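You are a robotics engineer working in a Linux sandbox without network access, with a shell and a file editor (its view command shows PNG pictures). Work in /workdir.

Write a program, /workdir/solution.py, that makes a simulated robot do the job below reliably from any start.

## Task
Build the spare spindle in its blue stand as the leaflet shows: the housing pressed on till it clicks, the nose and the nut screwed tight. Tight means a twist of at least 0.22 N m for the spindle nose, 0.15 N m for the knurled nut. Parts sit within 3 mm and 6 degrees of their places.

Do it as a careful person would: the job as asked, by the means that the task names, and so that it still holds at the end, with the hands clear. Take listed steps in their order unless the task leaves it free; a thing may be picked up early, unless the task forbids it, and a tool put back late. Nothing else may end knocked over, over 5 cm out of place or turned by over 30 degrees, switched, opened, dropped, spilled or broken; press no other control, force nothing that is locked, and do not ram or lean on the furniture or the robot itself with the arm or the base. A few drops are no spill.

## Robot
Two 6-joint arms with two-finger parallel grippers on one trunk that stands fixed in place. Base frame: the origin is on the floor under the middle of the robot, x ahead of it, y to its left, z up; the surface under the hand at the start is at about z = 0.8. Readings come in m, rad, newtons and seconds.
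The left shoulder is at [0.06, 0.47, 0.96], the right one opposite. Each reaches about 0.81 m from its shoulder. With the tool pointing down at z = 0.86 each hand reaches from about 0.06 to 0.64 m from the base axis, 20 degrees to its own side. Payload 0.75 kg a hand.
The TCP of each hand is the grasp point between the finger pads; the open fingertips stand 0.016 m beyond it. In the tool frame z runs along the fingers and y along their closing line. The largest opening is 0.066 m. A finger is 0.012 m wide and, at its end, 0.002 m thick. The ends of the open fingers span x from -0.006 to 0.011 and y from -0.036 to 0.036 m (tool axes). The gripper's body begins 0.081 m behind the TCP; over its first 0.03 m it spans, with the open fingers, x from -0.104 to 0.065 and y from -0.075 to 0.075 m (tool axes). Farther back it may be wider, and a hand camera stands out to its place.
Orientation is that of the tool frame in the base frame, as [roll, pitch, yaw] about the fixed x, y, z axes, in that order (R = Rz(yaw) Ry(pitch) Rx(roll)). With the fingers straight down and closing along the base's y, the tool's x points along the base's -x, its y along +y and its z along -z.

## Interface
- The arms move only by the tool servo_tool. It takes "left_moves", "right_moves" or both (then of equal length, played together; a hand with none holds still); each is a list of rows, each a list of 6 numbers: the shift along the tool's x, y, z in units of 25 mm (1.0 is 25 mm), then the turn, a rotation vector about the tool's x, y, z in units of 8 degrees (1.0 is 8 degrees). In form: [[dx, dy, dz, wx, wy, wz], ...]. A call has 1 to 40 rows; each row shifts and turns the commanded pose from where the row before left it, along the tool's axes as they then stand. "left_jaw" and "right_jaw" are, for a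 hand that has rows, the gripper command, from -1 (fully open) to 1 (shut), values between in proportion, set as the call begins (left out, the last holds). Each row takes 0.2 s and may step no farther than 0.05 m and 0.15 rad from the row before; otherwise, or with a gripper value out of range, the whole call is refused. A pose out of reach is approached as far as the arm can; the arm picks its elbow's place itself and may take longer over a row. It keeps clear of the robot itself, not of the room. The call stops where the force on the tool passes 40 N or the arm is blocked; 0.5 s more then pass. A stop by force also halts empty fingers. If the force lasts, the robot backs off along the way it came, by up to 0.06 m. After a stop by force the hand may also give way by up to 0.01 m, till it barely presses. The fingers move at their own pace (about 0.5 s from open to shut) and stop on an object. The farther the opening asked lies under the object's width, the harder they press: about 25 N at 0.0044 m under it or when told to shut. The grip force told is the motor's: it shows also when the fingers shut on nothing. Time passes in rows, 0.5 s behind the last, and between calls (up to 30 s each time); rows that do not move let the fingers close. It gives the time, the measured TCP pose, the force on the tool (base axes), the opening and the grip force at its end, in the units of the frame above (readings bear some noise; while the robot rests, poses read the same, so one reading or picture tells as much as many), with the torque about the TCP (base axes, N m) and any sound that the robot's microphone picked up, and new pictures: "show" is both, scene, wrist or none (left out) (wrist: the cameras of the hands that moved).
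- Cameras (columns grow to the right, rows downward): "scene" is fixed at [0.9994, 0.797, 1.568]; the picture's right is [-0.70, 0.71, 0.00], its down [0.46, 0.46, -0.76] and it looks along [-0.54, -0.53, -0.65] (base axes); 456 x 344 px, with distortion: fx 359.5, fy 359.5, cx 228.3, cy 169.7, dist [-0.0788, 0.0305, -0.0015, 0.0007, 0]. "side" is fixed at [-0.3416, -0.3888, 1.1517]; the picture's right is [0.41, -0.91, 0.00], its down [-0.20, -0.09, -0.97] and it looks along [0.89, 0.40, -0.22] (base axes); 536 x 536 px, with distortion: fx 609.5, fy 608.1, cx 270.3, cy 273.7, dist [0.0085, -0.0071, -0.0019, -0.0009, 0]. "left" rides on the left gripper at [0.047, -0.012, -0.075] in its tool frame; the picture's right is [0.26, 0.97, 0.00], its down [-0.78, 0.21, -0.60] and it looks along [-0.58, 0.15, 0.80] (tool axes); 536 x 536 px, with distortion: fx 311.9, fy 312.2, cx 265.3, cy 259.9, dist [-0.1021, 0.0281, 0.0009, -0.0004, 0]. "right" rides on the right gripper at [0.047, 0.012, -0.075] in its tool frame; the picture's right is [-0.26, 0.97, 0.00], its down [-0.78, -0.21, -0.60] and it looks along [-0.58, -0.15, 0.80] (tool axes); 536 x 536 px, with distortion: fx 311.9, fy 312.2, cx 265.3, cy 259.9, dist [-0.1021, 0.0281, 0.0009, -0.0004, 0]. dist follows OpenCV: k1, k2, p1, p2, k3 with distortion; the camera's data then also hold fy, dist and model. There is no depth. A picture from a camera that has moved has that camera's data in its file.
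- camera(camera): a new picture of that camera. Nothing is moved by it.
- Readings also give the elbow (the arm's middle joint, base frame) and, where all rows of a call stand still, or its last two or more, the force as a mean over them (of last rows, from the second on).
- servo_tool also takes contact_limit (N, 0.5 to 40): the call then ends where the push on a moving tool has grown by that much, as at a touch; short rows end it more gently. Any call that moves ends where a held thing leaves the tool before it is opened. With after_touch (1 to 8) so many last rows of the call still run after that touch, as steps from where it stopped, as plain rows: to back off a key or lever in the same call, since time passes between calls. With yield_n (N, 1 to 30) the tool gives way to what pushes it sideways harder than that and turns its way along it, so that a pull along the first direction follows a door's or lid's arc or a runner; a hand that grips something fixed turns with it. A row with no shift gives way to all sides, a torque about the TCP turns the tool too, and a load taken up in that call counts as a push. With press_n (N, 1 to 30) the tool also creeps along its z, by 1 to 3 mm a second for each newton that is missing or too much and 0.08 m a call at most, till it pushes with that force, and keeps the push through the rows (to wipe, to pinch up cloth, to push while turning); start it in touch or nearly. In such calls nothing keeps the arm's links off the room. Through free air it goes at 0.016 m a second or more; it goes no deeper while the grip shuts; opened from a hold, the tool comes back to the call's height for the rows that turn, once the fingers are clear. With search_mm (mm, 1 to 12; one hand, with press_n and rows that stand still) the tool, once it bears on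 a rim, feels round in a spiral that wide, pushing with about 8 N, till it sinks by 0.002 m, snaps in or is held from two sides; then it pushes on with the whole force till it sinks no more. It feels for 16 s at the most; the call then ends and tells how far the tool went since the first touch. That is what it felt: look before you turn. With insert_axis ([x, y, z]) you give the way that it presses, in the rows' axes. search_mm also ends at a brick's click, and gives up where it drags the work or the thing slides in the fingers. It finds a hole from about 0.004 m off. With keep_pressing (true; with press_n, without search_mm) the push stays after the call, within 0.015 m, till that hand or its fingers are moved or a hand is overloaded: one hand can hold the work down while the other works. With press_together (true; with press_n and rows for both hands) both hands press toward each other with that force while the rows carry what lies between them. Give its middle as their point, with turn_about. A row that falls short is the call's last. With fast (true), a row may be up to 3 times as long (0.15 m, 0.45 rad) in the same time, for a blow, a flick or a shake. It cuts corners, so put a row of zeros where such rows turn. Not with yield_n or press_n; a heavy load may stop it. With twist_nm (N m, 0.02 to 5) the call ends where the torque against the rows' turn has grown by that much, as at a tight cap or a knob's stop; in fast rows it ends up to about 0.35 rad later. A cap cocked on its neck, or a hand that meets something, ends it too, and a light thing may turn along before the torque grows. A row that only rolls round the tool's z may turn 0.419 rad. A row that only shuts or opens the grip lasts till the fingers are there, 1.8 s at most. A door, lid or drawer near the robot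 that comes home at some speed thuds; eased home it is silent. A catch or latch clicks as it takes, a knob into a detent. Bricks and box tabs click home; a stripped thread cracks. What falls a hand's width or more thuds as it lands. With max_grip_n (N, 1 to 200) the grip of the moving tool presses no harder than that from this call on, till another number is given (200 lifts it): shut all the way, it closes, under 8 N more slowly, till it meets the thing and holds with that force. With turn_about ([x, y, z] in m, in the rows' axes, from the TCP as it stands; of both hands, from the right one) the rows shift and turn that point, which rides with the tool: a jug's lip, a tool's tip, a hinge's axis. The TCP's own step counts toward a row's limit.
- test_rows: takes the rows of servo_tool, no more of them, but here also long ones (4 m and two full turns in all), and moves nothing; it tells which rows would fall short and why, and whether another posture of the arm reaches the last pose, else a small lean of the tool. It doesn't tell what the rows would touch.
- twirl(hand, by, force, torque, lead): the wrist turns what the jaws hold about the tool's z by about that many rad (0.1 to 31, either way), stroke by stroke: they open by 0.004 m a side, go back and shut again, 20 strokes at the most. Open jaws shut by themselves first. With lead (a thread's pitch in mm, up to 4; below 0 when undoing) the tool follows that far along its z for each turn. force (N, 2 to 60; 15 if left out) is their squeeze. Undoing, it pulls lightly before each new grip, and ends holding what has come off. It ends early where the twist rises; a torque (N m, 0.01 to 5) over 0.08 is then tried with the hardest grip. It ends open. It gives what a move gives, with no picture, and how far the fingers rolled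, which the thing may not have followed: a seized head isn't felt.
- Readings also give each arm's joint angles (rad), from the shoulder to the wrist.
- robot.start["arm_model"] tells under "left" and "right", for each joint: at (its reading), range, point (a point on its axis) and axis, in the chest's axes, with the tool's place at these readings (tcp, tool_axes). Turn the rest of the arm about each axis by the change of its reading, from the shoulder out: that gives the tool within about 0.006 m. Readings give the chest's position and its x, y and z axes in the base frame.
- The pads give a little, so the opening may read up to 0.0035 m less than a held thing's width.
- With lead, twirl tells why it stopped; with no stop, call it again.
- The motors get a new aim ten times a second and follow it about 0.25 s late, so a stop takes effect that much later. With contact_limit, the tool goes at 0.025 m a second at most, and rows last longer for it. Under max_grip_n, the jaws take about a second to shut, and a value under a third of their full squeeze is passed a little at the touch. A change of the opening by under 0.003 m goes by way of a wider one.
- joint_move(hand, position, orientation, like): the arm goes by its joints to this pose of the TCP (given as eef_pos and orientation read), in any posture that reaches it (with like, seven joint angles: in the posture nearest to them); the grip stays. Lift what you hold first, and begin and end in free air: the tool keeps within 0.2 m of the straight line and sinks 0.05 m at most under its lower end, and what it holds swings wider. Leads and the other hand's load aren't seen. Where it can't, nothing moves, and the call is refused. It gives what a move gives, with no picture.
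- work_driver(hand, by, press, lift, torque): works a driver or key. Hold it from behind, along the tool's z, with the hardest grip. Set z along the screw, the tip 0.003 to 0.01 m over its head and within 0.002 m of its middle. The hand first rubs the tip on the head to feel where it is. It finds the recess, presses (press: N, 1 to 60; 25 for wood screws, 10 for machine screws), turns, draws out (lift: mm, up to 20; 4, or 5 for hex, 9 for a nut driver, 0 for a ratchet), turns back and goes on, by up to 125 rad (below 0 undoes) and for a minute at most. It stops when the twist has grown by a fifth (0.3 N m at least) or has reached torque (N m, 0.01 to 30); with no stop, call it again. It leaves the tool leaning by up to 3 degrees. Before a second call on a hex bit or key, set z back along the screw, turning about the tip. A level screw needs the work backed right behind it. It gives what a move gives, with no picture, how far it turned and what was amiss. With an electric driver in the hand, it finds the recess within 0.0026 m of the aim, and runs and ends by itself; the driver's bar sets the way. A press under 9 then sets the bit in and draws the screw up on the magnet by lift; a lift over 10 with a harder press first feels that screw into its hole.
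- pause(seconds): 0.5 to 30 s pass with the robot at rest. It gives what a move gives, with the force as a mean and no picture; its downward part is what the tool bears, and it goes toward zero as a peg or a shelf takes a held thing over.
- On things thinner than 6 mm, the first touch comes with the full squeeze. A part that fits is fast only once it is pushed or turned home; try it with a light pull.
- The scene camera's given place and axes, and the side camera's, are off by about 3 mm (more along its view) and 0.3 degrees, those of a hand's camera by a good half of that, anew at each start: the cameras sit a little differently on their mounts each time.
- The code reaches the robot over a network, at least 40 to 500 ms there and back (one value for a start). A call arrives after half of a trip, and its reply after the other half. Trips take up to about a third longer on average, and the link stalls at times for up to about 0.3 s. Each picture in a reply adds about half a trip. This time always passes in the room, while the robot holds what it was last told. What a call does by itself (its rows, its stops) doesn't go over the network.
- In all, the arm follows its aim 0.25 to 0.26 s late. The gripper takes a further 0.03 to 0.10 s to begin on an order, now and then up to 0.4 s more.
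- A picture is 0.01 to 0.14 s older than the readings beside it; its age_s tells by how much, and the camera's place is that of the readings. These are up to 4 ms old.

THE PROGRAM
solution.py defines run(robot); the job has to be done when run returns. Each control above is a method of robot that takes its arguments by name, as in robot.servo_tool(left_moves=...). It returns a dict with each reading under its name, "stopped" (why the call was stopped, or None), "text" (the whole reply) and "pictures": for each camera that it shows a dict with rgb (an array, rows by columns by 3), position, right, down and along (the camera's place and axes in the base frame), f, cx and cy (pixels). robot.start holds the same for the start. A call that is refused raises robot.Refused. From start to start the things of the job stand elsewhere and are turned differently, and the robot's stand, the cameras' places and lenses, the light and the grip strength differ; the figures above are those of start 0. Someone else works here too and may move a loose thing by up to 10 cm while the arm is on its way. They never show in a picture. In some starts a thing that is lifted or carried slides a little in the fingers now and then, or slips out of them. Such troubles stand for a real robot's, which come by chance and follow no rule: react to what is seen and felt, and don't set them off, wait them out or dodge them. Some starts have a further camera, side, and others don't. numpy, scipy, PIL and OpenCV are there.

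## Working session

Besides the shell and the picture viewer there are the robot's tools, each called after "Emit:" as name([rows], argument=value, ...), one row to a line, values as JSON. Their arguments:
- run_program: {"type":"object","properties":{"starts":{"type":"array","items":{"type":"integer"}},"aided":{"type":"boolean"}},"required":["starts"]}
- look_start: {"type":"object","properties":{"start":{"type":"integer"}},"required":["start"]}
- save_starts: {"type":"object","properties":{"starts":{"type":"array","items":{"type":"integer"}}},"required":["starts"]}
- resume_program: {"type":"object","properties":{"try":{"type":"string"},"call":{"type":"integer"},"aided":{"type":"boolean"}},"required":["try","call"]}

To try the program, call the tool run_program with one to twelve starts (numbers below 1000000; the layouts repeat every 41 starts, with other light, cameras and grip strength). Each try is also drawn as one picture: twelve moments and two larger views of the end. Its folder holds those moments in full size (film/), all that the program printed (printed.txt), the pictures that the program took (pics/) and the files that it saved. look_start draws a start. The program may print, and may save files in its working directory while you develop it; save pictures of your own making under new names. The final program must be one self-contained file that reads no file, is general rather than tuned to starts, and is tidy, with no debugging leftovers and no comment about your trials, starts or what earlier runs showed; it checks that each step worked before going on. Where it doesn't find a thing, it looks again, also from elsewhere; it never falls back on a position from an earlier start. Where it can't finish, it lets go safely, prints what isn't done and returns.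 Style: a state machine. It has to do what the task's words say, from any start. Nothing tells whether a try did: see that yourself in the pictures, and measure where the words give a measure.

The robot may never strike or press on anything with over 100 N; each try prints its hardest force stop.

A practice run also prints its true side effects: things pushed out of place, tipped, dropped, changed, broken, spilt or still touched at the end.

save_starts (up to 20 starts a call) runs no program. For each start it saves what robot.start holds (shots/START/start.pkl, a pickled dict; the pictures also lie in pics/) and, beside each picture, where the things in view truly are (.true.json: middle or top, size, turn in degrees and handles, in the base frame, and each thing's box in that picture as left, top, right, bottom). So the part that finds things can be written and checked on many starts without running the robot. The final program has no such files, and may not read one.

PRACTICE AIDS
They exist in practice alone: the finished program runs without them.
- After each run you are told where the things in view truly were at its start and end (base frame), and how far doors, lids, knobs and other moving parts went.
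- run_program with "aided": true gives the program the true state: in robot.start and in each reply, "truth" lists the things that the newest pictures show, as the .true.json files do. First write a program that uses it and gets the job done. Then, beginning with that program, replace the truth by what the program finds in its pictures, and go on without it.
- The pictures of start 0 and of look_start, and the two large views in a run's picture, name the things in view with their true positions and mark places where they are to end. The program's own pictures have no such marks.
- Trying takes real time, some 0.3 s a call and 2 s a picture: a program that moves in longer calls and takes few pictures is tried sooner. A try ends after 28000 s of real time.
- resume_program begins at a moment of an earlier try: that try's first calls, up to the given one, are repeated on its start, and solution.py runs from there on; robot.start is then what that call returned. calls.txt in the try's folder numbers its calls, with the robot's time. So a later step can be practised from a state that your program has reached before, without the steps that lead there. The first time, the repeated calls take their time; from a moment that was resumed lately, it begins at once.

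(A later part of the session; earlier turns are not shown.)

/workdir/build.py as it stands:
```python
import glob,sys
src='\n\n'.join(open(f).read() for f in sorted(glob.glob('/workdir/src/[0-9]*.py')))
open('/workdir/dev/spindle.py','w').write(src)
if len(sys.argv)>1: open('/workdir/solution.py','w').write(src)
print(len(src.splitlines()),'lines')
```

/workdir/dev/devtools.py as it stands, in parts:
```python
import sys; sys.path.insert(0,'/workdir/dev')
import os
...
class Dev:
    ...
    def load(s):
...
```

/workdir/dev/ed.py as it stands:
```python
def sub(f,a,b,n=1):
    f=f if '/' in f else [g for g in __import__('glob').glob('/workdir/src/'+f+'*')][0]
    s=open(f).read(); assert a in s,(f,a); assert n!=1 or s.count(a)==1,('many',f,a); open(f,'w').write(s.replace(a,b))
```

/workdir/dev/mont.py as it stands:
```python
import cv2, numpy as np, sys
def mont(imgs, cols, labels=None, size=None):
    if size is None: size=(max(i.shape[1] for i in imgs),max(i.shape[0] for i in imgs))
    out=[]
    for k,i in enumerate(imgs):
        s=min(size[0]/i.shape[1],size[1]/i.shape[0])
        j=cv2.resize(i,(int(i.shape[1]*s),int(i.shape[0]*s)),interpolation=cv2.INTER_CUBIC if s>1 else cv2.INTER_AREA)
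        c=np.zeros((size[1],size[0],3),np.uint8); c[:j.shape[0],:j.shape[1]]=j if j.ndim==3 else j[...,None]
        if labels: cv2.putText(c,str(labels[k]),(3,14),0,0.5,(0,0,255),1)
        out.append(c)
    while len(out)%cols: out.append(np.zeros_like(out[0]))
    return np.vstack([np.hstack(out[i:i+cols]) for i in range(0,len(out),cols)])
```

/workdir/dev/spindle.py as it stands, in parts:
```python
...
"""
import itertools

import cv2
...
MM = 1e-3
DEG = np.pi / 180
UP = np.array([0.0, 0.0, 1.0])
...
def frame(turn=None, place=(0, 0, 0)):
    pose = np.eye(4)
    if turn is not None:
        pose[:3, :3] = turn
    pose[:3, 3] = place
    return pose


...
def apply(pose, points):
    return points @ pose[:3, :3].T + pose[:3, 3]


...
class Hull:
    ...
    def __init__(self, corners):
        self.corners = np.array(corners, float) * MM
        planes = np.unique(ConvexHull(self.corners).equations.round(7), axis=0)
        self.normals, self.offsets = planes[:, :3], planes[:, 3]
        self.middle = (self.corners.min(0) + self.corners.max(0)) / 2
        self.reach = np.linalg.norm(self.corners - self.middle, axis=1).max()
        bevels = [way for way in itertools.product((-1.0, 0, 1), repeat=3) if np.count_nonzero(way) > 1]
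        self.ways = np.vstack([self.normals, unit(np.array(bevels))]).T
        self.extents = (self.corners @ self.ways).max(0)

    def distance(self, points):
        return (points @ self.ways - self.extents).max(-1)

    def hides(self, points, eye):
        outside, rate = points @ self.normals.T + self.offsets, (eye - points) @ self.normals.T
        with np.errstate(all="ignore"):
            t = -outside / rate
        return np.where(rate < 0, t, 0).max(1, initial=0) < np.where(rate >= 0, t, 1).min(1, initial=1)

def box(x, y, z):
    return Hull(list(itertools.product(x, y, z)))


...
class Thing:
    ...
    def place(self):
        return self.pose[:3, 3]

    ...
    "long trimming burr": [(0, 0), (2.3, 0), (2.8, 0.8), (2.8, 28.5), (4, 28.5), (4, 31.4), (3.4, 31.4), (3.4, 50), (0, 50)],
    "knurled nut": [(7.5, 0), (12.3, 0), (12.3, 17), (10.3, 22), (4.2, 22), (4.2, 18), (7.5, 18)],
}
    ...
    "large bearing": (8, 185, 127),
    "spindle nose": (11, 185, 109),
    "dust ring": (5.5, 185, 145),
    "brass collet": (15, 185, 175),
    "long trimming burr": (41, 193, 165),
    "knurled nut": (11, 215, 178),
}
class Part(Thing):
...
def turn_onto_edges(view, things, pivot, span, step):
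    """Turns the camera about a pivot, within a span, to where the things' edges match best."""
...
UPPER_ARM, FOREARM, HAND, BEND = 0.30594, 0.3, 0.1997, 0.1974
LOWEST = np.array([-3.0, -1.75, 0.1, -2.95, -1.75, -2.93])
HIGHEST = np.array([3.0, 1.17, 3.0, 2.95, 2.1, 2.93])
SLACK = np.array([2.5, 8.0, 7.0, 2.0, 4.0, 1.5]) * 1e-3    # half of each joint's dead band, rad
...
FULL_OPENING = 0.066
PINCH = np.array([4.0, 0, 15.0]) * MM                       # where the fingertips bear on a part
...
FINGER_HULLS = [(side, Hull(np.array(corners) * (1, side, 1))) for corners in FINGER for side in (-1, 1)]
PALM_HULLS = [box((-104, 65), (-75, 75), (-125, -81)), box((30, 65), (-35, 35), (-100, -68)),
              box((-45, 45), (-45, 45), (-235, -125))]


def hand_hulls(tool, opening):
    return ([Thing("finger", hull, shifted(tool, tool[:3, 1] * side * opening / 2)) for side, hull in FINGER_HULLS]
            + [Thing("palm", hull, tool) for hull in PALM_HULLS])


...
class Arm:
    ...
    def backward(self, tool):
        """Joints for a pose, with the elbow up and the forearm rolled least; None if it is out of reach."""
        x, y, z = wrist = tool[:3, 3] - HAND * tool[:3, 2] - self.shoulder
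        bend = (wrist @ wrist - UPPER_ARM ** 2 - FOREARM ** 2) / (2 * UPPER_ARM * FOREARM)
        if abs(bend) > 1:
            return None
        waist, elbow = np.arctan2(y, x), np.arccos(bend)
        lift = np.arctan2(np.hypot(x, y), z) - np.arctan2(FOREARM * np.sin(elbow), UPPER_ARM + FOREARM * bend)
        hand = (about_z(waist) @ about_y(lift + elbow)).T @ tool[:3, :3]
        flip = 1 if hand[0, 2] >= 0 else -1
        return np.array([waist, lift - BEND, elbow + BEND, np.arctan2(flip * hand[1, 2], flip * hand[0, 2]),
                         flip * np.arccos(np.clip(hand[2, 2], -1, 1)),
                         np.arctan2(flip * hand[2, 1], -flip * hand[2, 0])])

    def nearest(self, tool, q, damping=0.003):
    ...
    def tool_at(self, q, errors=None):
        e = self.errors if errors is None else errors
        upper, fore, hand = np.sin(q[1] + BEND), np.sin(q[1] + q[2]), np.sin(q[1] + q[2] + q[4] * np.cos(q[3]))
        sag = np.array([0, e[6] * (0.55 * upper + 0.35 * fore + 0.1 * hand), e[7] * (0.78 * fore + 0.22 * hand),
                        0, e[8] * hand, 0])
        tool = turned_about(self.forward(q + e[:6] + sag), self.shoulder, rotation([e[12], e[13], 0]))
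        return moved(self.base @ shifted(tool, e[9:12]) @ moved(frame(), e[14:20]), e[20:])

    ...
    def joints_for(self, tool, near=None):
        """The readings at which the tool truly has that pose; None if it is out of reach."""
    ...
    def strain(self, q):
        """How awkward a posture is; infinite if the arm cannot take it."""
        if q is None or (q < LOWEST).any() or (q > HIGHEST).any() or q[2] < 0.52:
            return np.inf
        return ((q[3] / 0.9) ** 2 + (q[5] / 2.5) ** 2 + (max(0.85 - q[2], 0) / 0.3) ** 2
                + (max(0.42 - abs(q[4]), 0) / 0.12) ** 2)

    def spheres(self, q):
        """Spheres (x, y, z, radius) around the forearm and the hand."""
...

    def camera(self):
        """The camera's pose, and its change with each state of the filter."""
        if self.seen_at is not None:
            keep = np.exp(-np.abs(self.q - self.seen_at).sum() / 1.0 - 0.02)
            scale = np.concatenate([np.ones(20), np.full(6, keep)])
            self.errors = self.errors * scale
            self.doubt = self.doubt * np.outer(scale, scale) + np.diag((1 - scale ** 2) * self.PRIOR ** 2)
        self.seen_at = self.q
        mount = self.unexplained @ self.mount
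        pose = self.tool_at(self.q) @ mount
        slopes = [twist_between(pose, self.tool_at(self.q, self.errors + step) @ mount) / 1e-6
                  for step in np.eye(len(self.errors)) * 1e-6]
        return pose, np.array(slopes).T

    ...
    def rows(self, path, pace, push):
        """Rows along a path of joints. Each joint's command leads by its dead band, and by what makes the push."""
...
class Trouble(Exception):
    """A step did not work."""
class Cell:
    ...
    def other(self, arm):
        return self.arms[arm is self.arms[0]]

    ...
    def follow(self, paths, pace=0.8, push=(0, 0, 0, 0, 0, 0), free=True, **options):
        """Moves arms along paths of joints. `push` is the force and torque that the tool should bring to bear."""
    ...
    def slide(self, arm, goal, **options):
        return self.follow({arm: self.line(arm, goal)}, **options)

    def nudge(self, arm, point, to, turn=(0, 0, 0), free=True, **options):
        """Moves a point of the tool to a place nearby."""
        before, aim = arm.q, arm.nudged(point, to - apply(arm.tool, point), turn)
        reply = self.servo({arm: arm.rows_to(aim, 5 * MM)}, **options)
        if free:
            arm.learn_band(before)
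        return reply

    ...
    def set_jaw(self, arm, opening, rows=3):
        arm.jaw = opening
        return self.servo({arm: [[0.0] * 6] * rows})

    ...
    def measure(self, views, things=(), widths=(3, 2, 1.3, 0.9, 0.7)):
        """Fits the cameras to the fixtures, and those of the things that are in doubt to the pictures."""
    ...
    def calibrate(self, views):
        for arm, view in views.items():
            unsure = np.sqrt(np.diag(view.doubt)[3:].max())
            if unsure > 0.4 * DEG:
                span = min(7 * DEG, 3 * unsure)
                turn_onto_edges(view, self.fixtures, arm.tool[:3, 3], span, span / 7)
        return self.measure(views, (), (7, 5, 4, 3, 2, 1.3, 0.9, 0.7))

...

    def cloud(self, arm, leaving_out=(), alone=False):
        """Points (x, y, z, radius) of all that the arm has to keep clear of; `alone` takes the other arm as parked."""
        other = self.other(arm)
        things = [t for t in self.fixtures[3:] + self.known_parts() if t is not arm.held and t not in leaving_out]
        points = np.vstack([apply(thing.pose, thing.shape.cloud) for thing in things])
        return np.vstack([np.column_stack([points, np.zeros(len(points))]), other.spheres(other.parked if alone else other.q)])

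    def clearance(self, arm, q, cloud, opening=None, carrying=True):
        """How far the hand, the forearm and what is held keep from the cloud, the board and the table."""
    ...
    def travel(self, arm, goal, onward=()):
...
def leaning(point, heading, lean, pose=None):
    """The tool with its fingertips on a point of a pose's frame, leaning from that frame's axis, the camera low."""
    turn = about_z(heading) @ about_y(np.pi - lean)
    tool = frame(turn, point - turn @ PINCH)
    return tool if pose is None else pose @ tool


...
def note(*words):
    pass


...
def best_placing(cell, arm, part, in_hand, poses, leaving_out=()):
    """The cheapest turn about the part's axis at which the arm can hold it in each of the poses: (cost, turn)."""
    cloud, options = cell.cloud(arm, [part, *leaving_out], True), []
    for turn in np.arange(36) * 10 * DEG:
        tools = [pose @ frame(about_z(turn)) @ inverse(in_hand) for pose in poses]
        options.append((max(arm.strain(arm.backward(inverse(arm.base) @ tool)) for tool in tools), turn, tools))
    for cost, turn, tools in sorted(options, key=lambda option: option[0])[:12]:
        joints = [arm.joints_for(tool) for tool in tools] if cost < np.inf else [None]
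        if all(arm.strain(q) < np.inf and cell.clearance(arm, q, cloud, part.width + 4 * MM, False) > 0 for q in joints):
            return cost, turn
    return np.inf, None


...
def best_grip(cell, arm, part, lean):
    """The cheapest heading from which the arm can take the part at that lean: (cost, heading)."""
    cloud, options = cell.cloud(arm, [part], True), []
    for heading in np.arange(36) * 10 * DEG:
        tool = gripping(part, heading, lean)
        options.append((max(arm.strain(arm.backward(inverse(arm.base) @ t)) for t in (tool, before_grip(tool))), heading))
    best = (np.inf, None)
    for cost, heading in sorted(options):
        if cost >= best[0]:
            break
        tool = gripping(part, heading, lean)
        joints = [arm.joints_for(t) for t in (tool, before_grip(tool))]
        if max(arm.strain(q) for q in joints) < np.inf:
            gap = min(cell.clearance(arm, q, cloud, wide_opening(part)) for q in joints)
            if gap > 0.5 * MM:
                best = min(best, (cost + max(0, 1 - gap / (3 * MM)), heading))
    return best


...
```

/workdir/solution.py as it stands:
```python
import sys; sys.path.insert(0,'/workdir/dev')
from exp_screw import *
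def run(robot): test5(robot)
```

View /workdir/v/a.png

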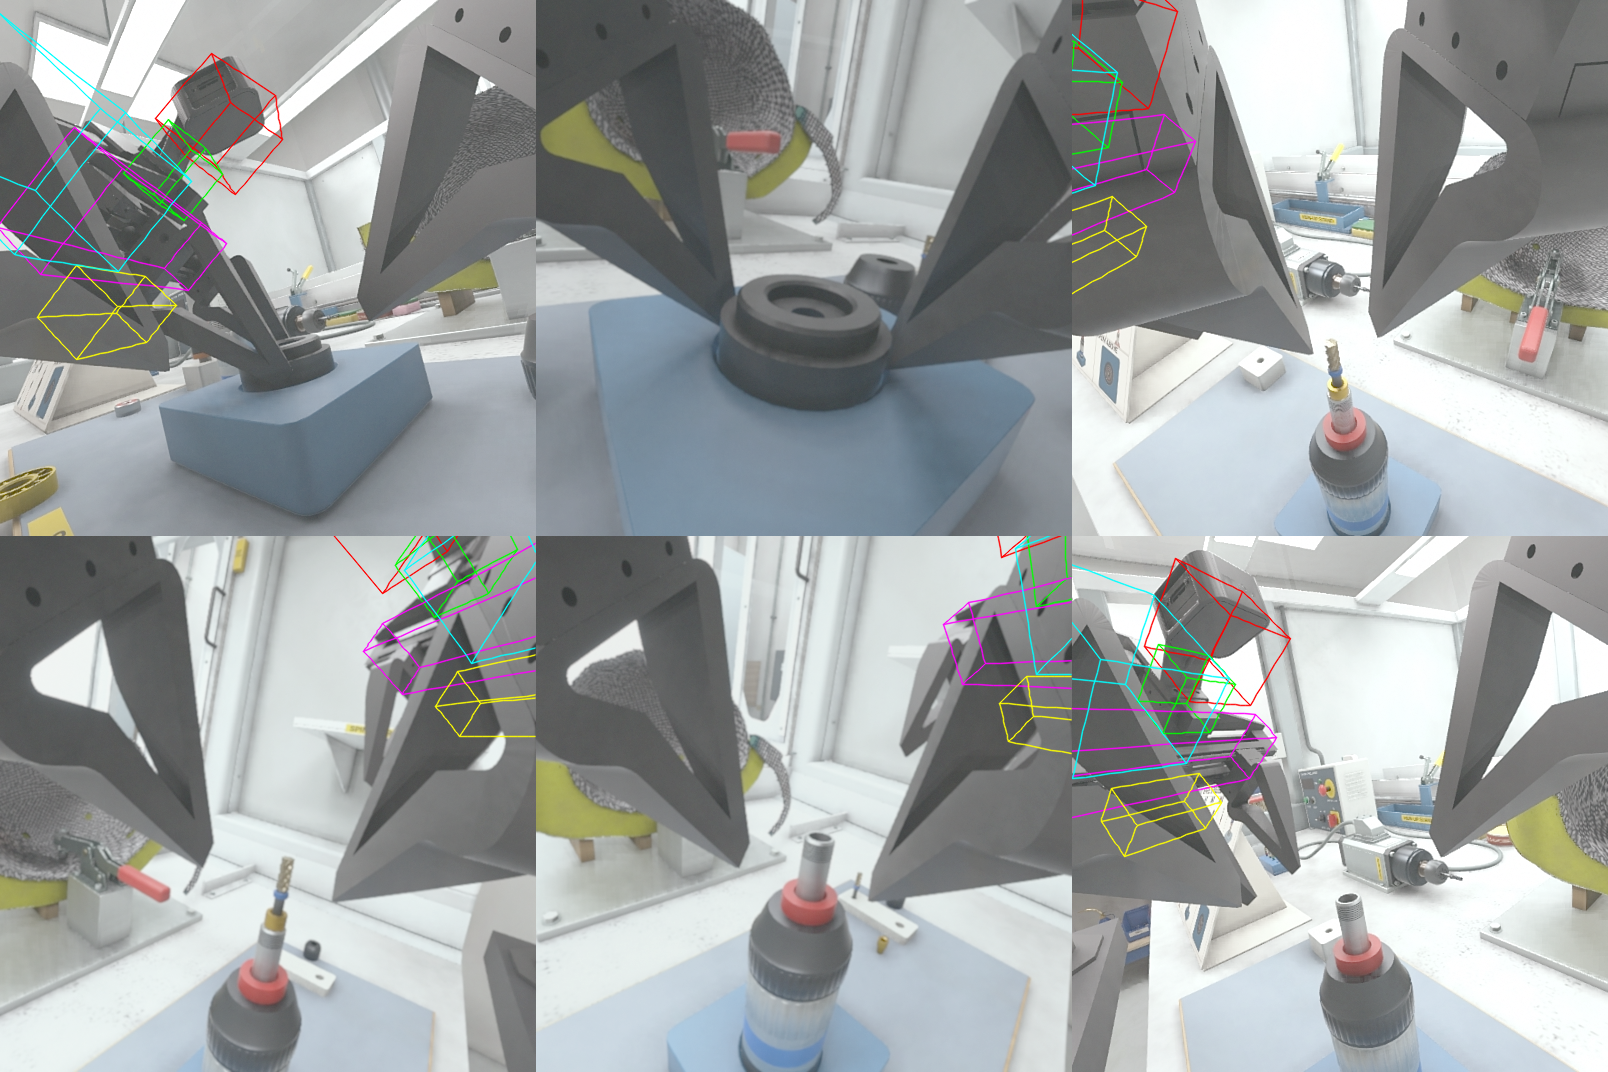

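```bash
cd /workdir; cat > /tmp/e.py <<'E'
import sys,re; sys.path.insert(0,'/workdir/dev')
from ed import sub
sub('50','''PALM_HULLS = [box((-104, 65), (-75, 75), (-125, -81)), box((30, 65), (-35, 35), (-100, -68)),
              box((-45, 45), (-45, 45), (-235, -125))]
''','''PALM_HULLS = [box((-104, -20), (-24, 24), (-130, -81)), box((-34, 30), (-75, 75), (-112, -81)),
              box((25, 65), (-35, 35), (-112, -70)), box((-45, 45), (-45, 45), (-235, -112))]
''')
sub('20','''        self.extents = (self.corners @ self.ways).max(0)
''','''        self.extents = (self.corners @ self.ways).max(0)

    @functools.cached_property
    def wires(self):
        """Points along the edges and across the faces."""
        pairs = {tuple(sorted(pair)) for face in ConvexHull(self.corners).simplices
                 for pair in itertools.combinations(face, 2)}
        points = np.vstack([np.linspace(a, b, int(np.linalg.norm(b - a) / 0.012) + 2) for a, b in self.corners[list(pairs)]])
        return points[np.unique((points / 0.005).round(), axis=0, return_index=True)[1]]
''')
sub('10','import itertools\n','import functools\nimport itertools\n')
sub('50','''with the elbow up and the forearm rolled least;''','''with the elbow up and the wrist bent forward;''')
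sub('50','''        flip = 1 if hand[0, 2] >= 0 else -1
        return np.array([waist, lift - BEND, elbow + BEND, np.arctan2(flip * hand[1, 2], flip * hand[0, 2]),
                         flip * np.arccos(np.clip(hand[2, 2], -1, 1)),
                         np.arctan2(flip * hand[2, 1], -flip * hand[2, 0])])
''','''        return np.array([waist, lift - BEND, elbow + BEND, np.arctan2(hand[1, 2], hand[0, 2]),
                         np.arccos(np.clip(hand[2, 2], -1, 1)), np.arctan2(hand[2, 1], -hand[2, 0])])
''')
sub('50','LOWEST = np.array([-3.0, -1.75, 0.1, -2.95, -1.75, -2.93])','LOWEST = np.array([-3.0, -1.75, 0.1, -2.9, 0.2, -2.9])')
sub('50','HIGHEST = np.array([3.0, 1.17, 3.0, 2.95, 2.1, 2.93])','HIGHEST = np.array([3.0, 1.17, 3.0, 2.9, 2.1, 2.9])')
sub('50','''((q[3] / 0.9) ** 2 + (q[5] / 2.5) ** 2''','''(min((q[3] / 0.9) ** 2, 1 + abs(q[3]) / 2) + (q[5] / 2.5) ** 2''')
sub('50','max(0.42 - abs(q[4]), 0)','max(0.42 - q[4], 0)')
sub('50','''    def camera(self):''','''    def cloud(self, q, opening):
        """Points (x, y, z, radius) of the forearm and the hand."""
        points = np.vstack([apply(hull.pose, hull.shape.wires) for hull in hand_hulls(self.tool_at(q), opening)])
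        return np.vstack([self.spheres(q)[:6], np.column_stack([points, np.full(len(points), 4 * MM)])])

    def camera(self):''')
sub('60','''    def cloud(self, arm, leaving_out=(), alone=False):
        """Points (x, y, z, radius) of all that the arm has to keep clear of; `alone` takes the other arm as parked."""
''','''    def cloud(self, arm, leaving_out=(), other_at=None):
        """Points (x, y, z, radius) of all that the arm has to keep clear of, with the other arm as it is or at a posture."""
''')
sub('60','other.spheres(other.parked if alone else other.q)])','\n                          other.cloud(other.q if other_at is None else other_at, other.opening)])')
sub('60','np.zeros(len(points))]), \n','np.zeros(len(points))]),\n')
sub('70','[part, *leaving_out], True)','[part, *leaving_out], cell.other(arm).parked)')
sub('70','[part], True)','[part], cell.other(arm).parked)')
sub('30','(41, 193, 165)','(41, 193, 175)')
sub('30','(11, 215, 178)','(11, 225, 178.5)')
sub('30','(11, 185, 109)','(11, 185, 114)')
sub('30','[(7.5, 0), (12.3, 0), (12.3, 17), (10.3, 22), (4.2, 22), (4.2, 18), (7.5, 18)]','[(7.7, 0), (12.6, 0), (12.6, 18), (10.3, 22.6), (4.5, 22.6), (4.5, 18.5), (7.7, 18.5)]')
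E
python /tmp/e.py; cat > src/80_threads.py <<'E'
# ---------------------------------------------------------------- threads

STROKE_STEP = 7.5 * DEG


def backed_off(tool, by):
    return tool @ frame(None, -UP * by)


def stroke_span(cell, arm, part, lean, cloud):
    """The first and last heading of the longest stroke that the arm can make round the part at that lean."""
    middle, ends = arm.heading(part.place), []

    def possible(heading):
        q = arm.joints_for(leaning(part.place + UP * part.grip, heading, lean))
        return arm.strain(q) < 3.5 and cell.clearance(arm, q, cloud, part.width + 10 * MM) > 4 * MM

    if not possible(middle):
        return middle, middle
    for sense in (1, -1):
        count = 0
        while count < 16 and possible(middle + sense * (count + 1) * STROKE_STEP):
            count += 1
        ends.append(middle + sense * count * STROKE_STEP)
    return tuple(ends)


def plan_screwing(cell, part, body, height):
    """Which arm holds the body at that height and how, and the lean and the span of the other's strokes."""
    turner = min(cell.arms, key=lambda arm: np.linalg.norm(apply(arm.base, arm.shoulder)[:2]))
    holder, point = cell.other(turner), np.append(body.place[:2], height)
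    cloud, holds = cell.cloud(holder, [body], turner.parked), []
    for away, lean in itertools.product(np.arange(-30, 61, 15) * DEG, np.arange(50, 101, 10) * DEG):
        tool = leaning(point, holder.heading(point) - holder.sign * away, lean)
        joints = [holder.joints_for(pose) for pose in (tool, backed_off(tool, 60 * MM))]
        cost = max(holder.strain(q) for q in joints)
        if cost < 6 and min(cell.clearance(holder, q, cloud, FULL_OPENING) for q in joints) > 2 * MM:
            holds.append((cost - 2 * away - 4 * lean, tool, joints[0]))
    plans = []
    for _, tool, q in sorted(holds, key=lambda hold: hold[0])[:5]:
        cloud = cell.cloud(turner, [part], q)
        for lean in np.arange(10, 56, 7.5) * DEG:
            first, last = stroke_span(cell, turner, part, lean, cloud)
            plans.append((first - last, tool, lean, first, last))
    if not plans or max(plan[0] for plan in plans) < 25 * DEG:
        raise Trouble(f"the hands have no room to turn the {part.name}")
    return holder, turner, *max(plans, key=lambda plan: plan[0])[1:]


def steady(cell, arm, tool, spindle):
    """Takes hold of the spindle, so that it cannot turn along."""
    arm.jaw = FULL_OPENING
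    cell.travel(arm, arm.joints_for(backed_off(tool, 60 * MM)))
    views = cell.views(arm)
    note("steady", views, spindle[-1], cell.calibrate(views, spindle))
    cell.slide(arm, backed_off(tool, 8 * MM), pace=0.4)
    views = cell.views(arm)
    note("steady", views, spindle[-1], cell.measure(views, spindle))
    for back in (3 * MM, 0):
        cell.nudge(arm, PINCH, apply(backed_off(tool, back), PINCH))
    note("hold", arm)
    cell.set_jaw(arm, 0)
    note("hold", arm)


def stroke(cell, arm, point, lean, first, last, wait=3, **options):
    """Swings the leaning hand round the upright through a point, after the jaws have had time to move."""
    path = [arm.q]
    for heading in np.linspace(first, last, int(abs(last - first) / STROKE_STEP + 0.99) + 1)[1:]:
        path.append(arm.joints_for(leaning(point, heading, lean), path[-1]))
    return cell.follow({arm: path[1:]}, pace=9, wait=wait, **options)
E
cat > /tmp/e.py <<'E'
import sys,re; sys.path.insert(0,'/workdir/dev')
from ed import sub
sub('60','free=True, **options):\n        """Moves arms','free=True, wait=0, **options):\n        """Moves arms')
sub('60','''rows = {arm: arm.rows(path''','''rows = {arm: [[0.0] * 6] * wait + arm.rows(path''')
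sub('60','def calibrate(self, views):','def calibrate(self, views, things=()):')
sub('60','turn_onto_edges(view, self.fixtures,','turn_onto_edges(view, self.fixtures + list(things),')
sub('60','return self.measure(views, (), (7,','return self.measure(views, things, (7,')
sub('50','np.linalg.norm(twist[3:]) / 0.14))','np.linalg.norm(twist[3:]) / 0.148))')
E
python /tmp/e.py; python build.py; cat dev/t22.py; cat > dev/t30.py <<'E'
from devtools import *
import spindle
for S in ((395,-10),(545,40),(395,-110),(445,-160),(495,90),(495,40)):
  for n,b,h in (('spindle nose','motor housing',0.08),('knurled nut','rotor',0.163)):
    c=pickle.load(open('/workdir/ckpt/7_1164.8.pkl','rb'))[0]
    for a in c.arms: a.base=frame(None,-np.array([*S,810])*MM); a.held=None; a.opening=0.052
    for k,p in c.parts.items(): q=Part(k); q.pose=frame(None,UP*q.seat); c.parts[k]=q
    if n=='spindle nose':
        for k in list(c.parts)[7:]: c.parts[k].pose=None
    t=time.time()
    try: ho,tu,tool,lean,f,l=plan_screwing(c,c.parts[n],c.parts[b],h); print(S,n,'holder',ho.side,ho.joints_for(tool),'lean',np.degrees(np.arccos(-tool[2,2])).round(),'| lean',lean/DEG,round((f-tu.heading(UP))/DEG),round((l-tu.heading(UP))/DEG),round(time.time()-t,1))
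    except Trouble as e: print(S,e)
E
cd dev; python t30.py
```

```text
1221 lines
from devtools import *
class R: pass
def offline(s):
    r=R(); r.start=pickle.load(open(f'/workdir/shots/{s}/start.pkl','rb')); c=Cell(r); T=start_truth(s); S=np.r_[T['spindle build stand']['centre'][:2],0.81]
    for a in c.arms: a.base=frame(None,-S); a.q=a.parked.copy(); a.find_mount(r.start['pictures'][a.side],r.start)
    for n,p in c.parts.items():
        if n in T: p.pose=truth_pose(T[n],p,S)
    return c
if __name__=='__main__':
    c=offline(0); a=c.arms[1]; f=np.array((0,-0.06,0)); q=vantage(c,a,f,55*DEG,0.3); print(q,a.tool_at(q)[:3,3])
    for t in np.linspace(0,1,8):
        qq=a.parked+(q-a.parked)*t; sp=a.spheres(qq)
        print(round(c.clearance(a,qq,c.cloud(a))*1e3),[round((h.distance(sp[:,:3])-sp[:,3]).min()*1e3) for h in c.furniture])
(395, -10) spindle nose holder left [-1.09  0.7   1.92  2.74  1.13 -2.84] lean 90.0 | lean 10.0 68 -75 3.2
(395, -10) knurled nut holder left [-0.66  0.69  1.13 -1.05  1.32  1.76] lean 60.0 | lean 40.0 45 -22 2.2
(545, 40) spindle nose holder right [ 0.55  1.15  0.75  1.52  1.06 -1.88] lean 80.0 | lean 47.5 52 -52 4.2
(545, 40) knurled nut holder right [ 0.55  1.13  0.77  1.89  1.18 -2.05] lean 100.0 | lean 55.0 52 -52 3.5
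(395, -110) spindle nose holder left [-0.93  0.74  1.47 -2.12  0.48  2.42] lean 70.0 | lean 32.5 120 -7 1.9
(395, -110) knurled nut holder left [-0.85  0.68  1.26 -1.41  0.73  1.8 ] lean 70.0 | lean 32.5 112 -30 1.9
(445, -160) spindle nose holder left [-1.12  1.05  1.11  2.6   0.71 -2.58] lean 90.0 | lean 10.0 120 -120 3.0
(445, -160) knurled nut holder left [-0.92  0.85  1.07 -1.91  0.44  2.13] lean 80.0 | lean 47.5 105 -30 3.1
(495, 90) spindle nose holder right [ 0.71  1.04  1.11  2.07  0.93 -2.37] lean 90.0 | lean 25.0 75 -75 7.2
(495, 90) knurled nut holder right [ 0.65  1.16  0.7   1.87  1.17 -2.01] lean 100.0 | lean 47.5 75 -75 6.2
(495, 40) spindle nose holder right [ 0.59  1.07  1.05  1.81  1.19 -2.21] lean 90.0 | lean 47.5 68 -68 4.4
(495, 40) knurled nut holder right [ 0.59  0.98  1.07  1.93  1.26 -2.2 ] lean 100.0 | lean 55.0 68 -60 4.4
```

```bash
cd /workdir/dev; cat > t31.py <<'E'
from devtools import *
c=pickle.load(open('/workdir/ckpt/7_1164.8.pkl','rb'))[0]
for a in c.arms: a.held=None; a.opening=0.052
for k,p in c.parts.items(): q=Part(k); q.pose=frame(None,UP*q.seat); c.parts[k]=q
h,t=c.arms; point=UP*0.163; cloud=c.cloud(h,[c.parts['rotor']],t.parked); part=c.parts['knurled nut']
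for away in (0,15,30,45,60):
  for lean in (70,80,90,100,110):
    tool=leaning(point,h.heading(point)-away*DEG,lean*DEG); q=h.joints_for(tool); 
    if q is None: continue
    s=h.strain(q); r=''
    if s<9:
        cl=c.cloud(t,[part],q); r=[tuple(round((x-t.heading(UP))/DEG) for x in stroke_span(c,t,part,l*DEG,cl)) for l in (17,25,32,40)]
    print(away,lean,q,round(s,1),round(c.clearance(h,q,cloud,0.066)*1e3),r)
E
python t31.py | sed 's/  */ /g'
```

```text
0 70 [-0.95 0.32 1.88 -3.05 0.32 -3.1 ] inf 13 
0 80 [-0.95 0.37 1.95 -3.07 0.61 -3.08] inf 13 
0 90 [-0.95 0.45 1.99 -3.08 0.9 -3.07] inf 13 
0 100 [-0.95 0.55 1.98 -3.08 1.17 -3.07] inf 13 
0 110 [-0.95 0.67 1.92 -3.08 1.41 -3.07] inf 12 
15 70 [-0.83 0.35 1.83 -2.05 0.48 2.36] 2.9 13 [(0, 0), (60, 0), (68, -15), (75, -22)]
15 80 [-0.82 0.4 1.9 -2.4 0.7 2.71] 3.4 13 [(52, 0), (60, -7), (68, -22), (75, -30)]
15 90 [-0.81 0.48 1.93 -2.56 0.95 2.87] 3.6 13 [(52, -45), (60, -45), (68, -45), (75, -45)]
15 100 [-0.81 0.58 1.92 -2.65 1.19 2.95] inf 13 
15 110 [-0.82 0.69 1.87 -2.71 1.42 3. ] inf 12 
30 70 [-0.72 0.43 1.7 -1.63 0.76 2.1 ] 2.5 13 [(0, 0), (60, -15), (68, -30), (75, -37)]
30 80 [-0.71 0.48 1.76 -1.92 0.9 2.39] 2.9 13 [(52, -15), (60, -22), (68, -37), (75, -45)]
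30 90 [-0.7 0.55 1.79 -2.13 1.08 2.58] 3.1 13 [(52, -52), (60, -60), (68, -60), (75, -60)]
30 100 [-0.7 0.64 1.78 -2.27 1.28 2.7 ] 3.3 13 [(52, -52), (60, -68), (68, -75), (75, -75)]
30 110 [-0.72 0.75 1.74 -2.37 1.47 2.77] 3.4 8 [(52, -52), (60, -68), (68, -75), (75, -75)]
45 70 [-0.66 0.55 1.49 -1.39 1.05 1.99] 2.3 13 [(0, 0), (60, -30), (68, -45), (75, -52)]
45 80 [-0.64 0.6 1.54 -1.62 1.14 2.2 ] 2.6 9 [(52, -30), (60, -37), (68, -52), (75, -60)]
45 90 [-0.63 0.66 1.57 -1.81 1.26 2.36] 2.8 -7 [(52, -52), (60, -68), (68, -75), (75, -75)]
45 100 [-0.63 0.75 1.56 -1.96 1.41 2.47] 3.0 -2 [(52, -52), (60, -68), (68, -75), (75, -75)]
45 110 [-0.65 0.84 1.53 -2.1 1.56 2.54] 3.1 5 [(52, -52), (60, -68), (68, -75), (75, -75)]
60 70 [-0.62 0.71 1.19 -1.25 1.34 1.91] 2.2 13 [(0, 0), (60, -45), (68, -60), (75, -68)]
60 80 [-0.6 0.76 1.24 -1.43 1.4 2.05] 2.4 8 [(52, -45), (60, -52), (68, -68), (75, -75)]
60 90 [-0.6 0.82 1.26 -1.6 1.48 2.16] 2.5 -4 [(52, -52), (60, -68), (68, -75), (75, -75)]
60 100 [-0.6 0.89 1.26 -1.76 1.58 2.24] 2.7 -17 [(52, -52), (60, -68), (68, -75), (75, -75)]
60 110 [-0.62 0.97 1.23 -1.91 1.68 2.3 ] 2.8 -8 [(52, -52), (60, -68), (68, -75), (75, -75)]
```

```bash
cd /workdir; ls; ls src dev; wc -l src/*; cat build.py
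```

```text
build.py
ckpt
dev
pics
runs
shots
solution.py
src
start0
v
dev:
__pycache__
ba.py
ba2.py
devtools.py
ed.py
exp_all.py
exp_cover.py
exp_screw.py
finger.pkl
finger.py
kin.py
logw.py
mask_left.npy
mask_right.npy
mock.py
mont.py
plot.py
poses007.pkl
poses007b.pkl
rect.py
show.py
spindle.py
stops.py
t1.py
t10.py
t11.py
t12.py
t13.py
t14.py
t15.py
t16.py
t17.py
t18.py
t19.py
t2.py
t20.py
t21.py
t22.py
t23.py
t24.py
t25.py
t26.py
t27.py
t28.py
t29.py
t3.py
t30.py
t31.py
t4.py
t5.py
t6.py
t7.py
t8.py
t9.py
vis.py
zoom.py

src:
10_geometry.py
20_shapes.py
30_kit.py
40_vision.py
50_arm.py
60_cell.py
70_skills.py
80_threads.py
  102 src/10_geometry.py
  195 src/20_shapes.py
   66 src/30_kit.py
  168 src/40_vision.py
  284 src/50_arm.py
  216 src/60_cell.py
  105 src/70_skills.py
   71 src/80_threads.py
 1207 total
import glob,sys
src='\n\n'.join(open(f).read() for f in sorted(glob.glob('/workdir/src/[0-9]*.py')))
open('/workdir/dev/spindle.py','w').write(src)
if len(sys.argv)>1: open('/workdir/solution.py','w').write(src)
print(len(src.splitlines()),'lines')
```

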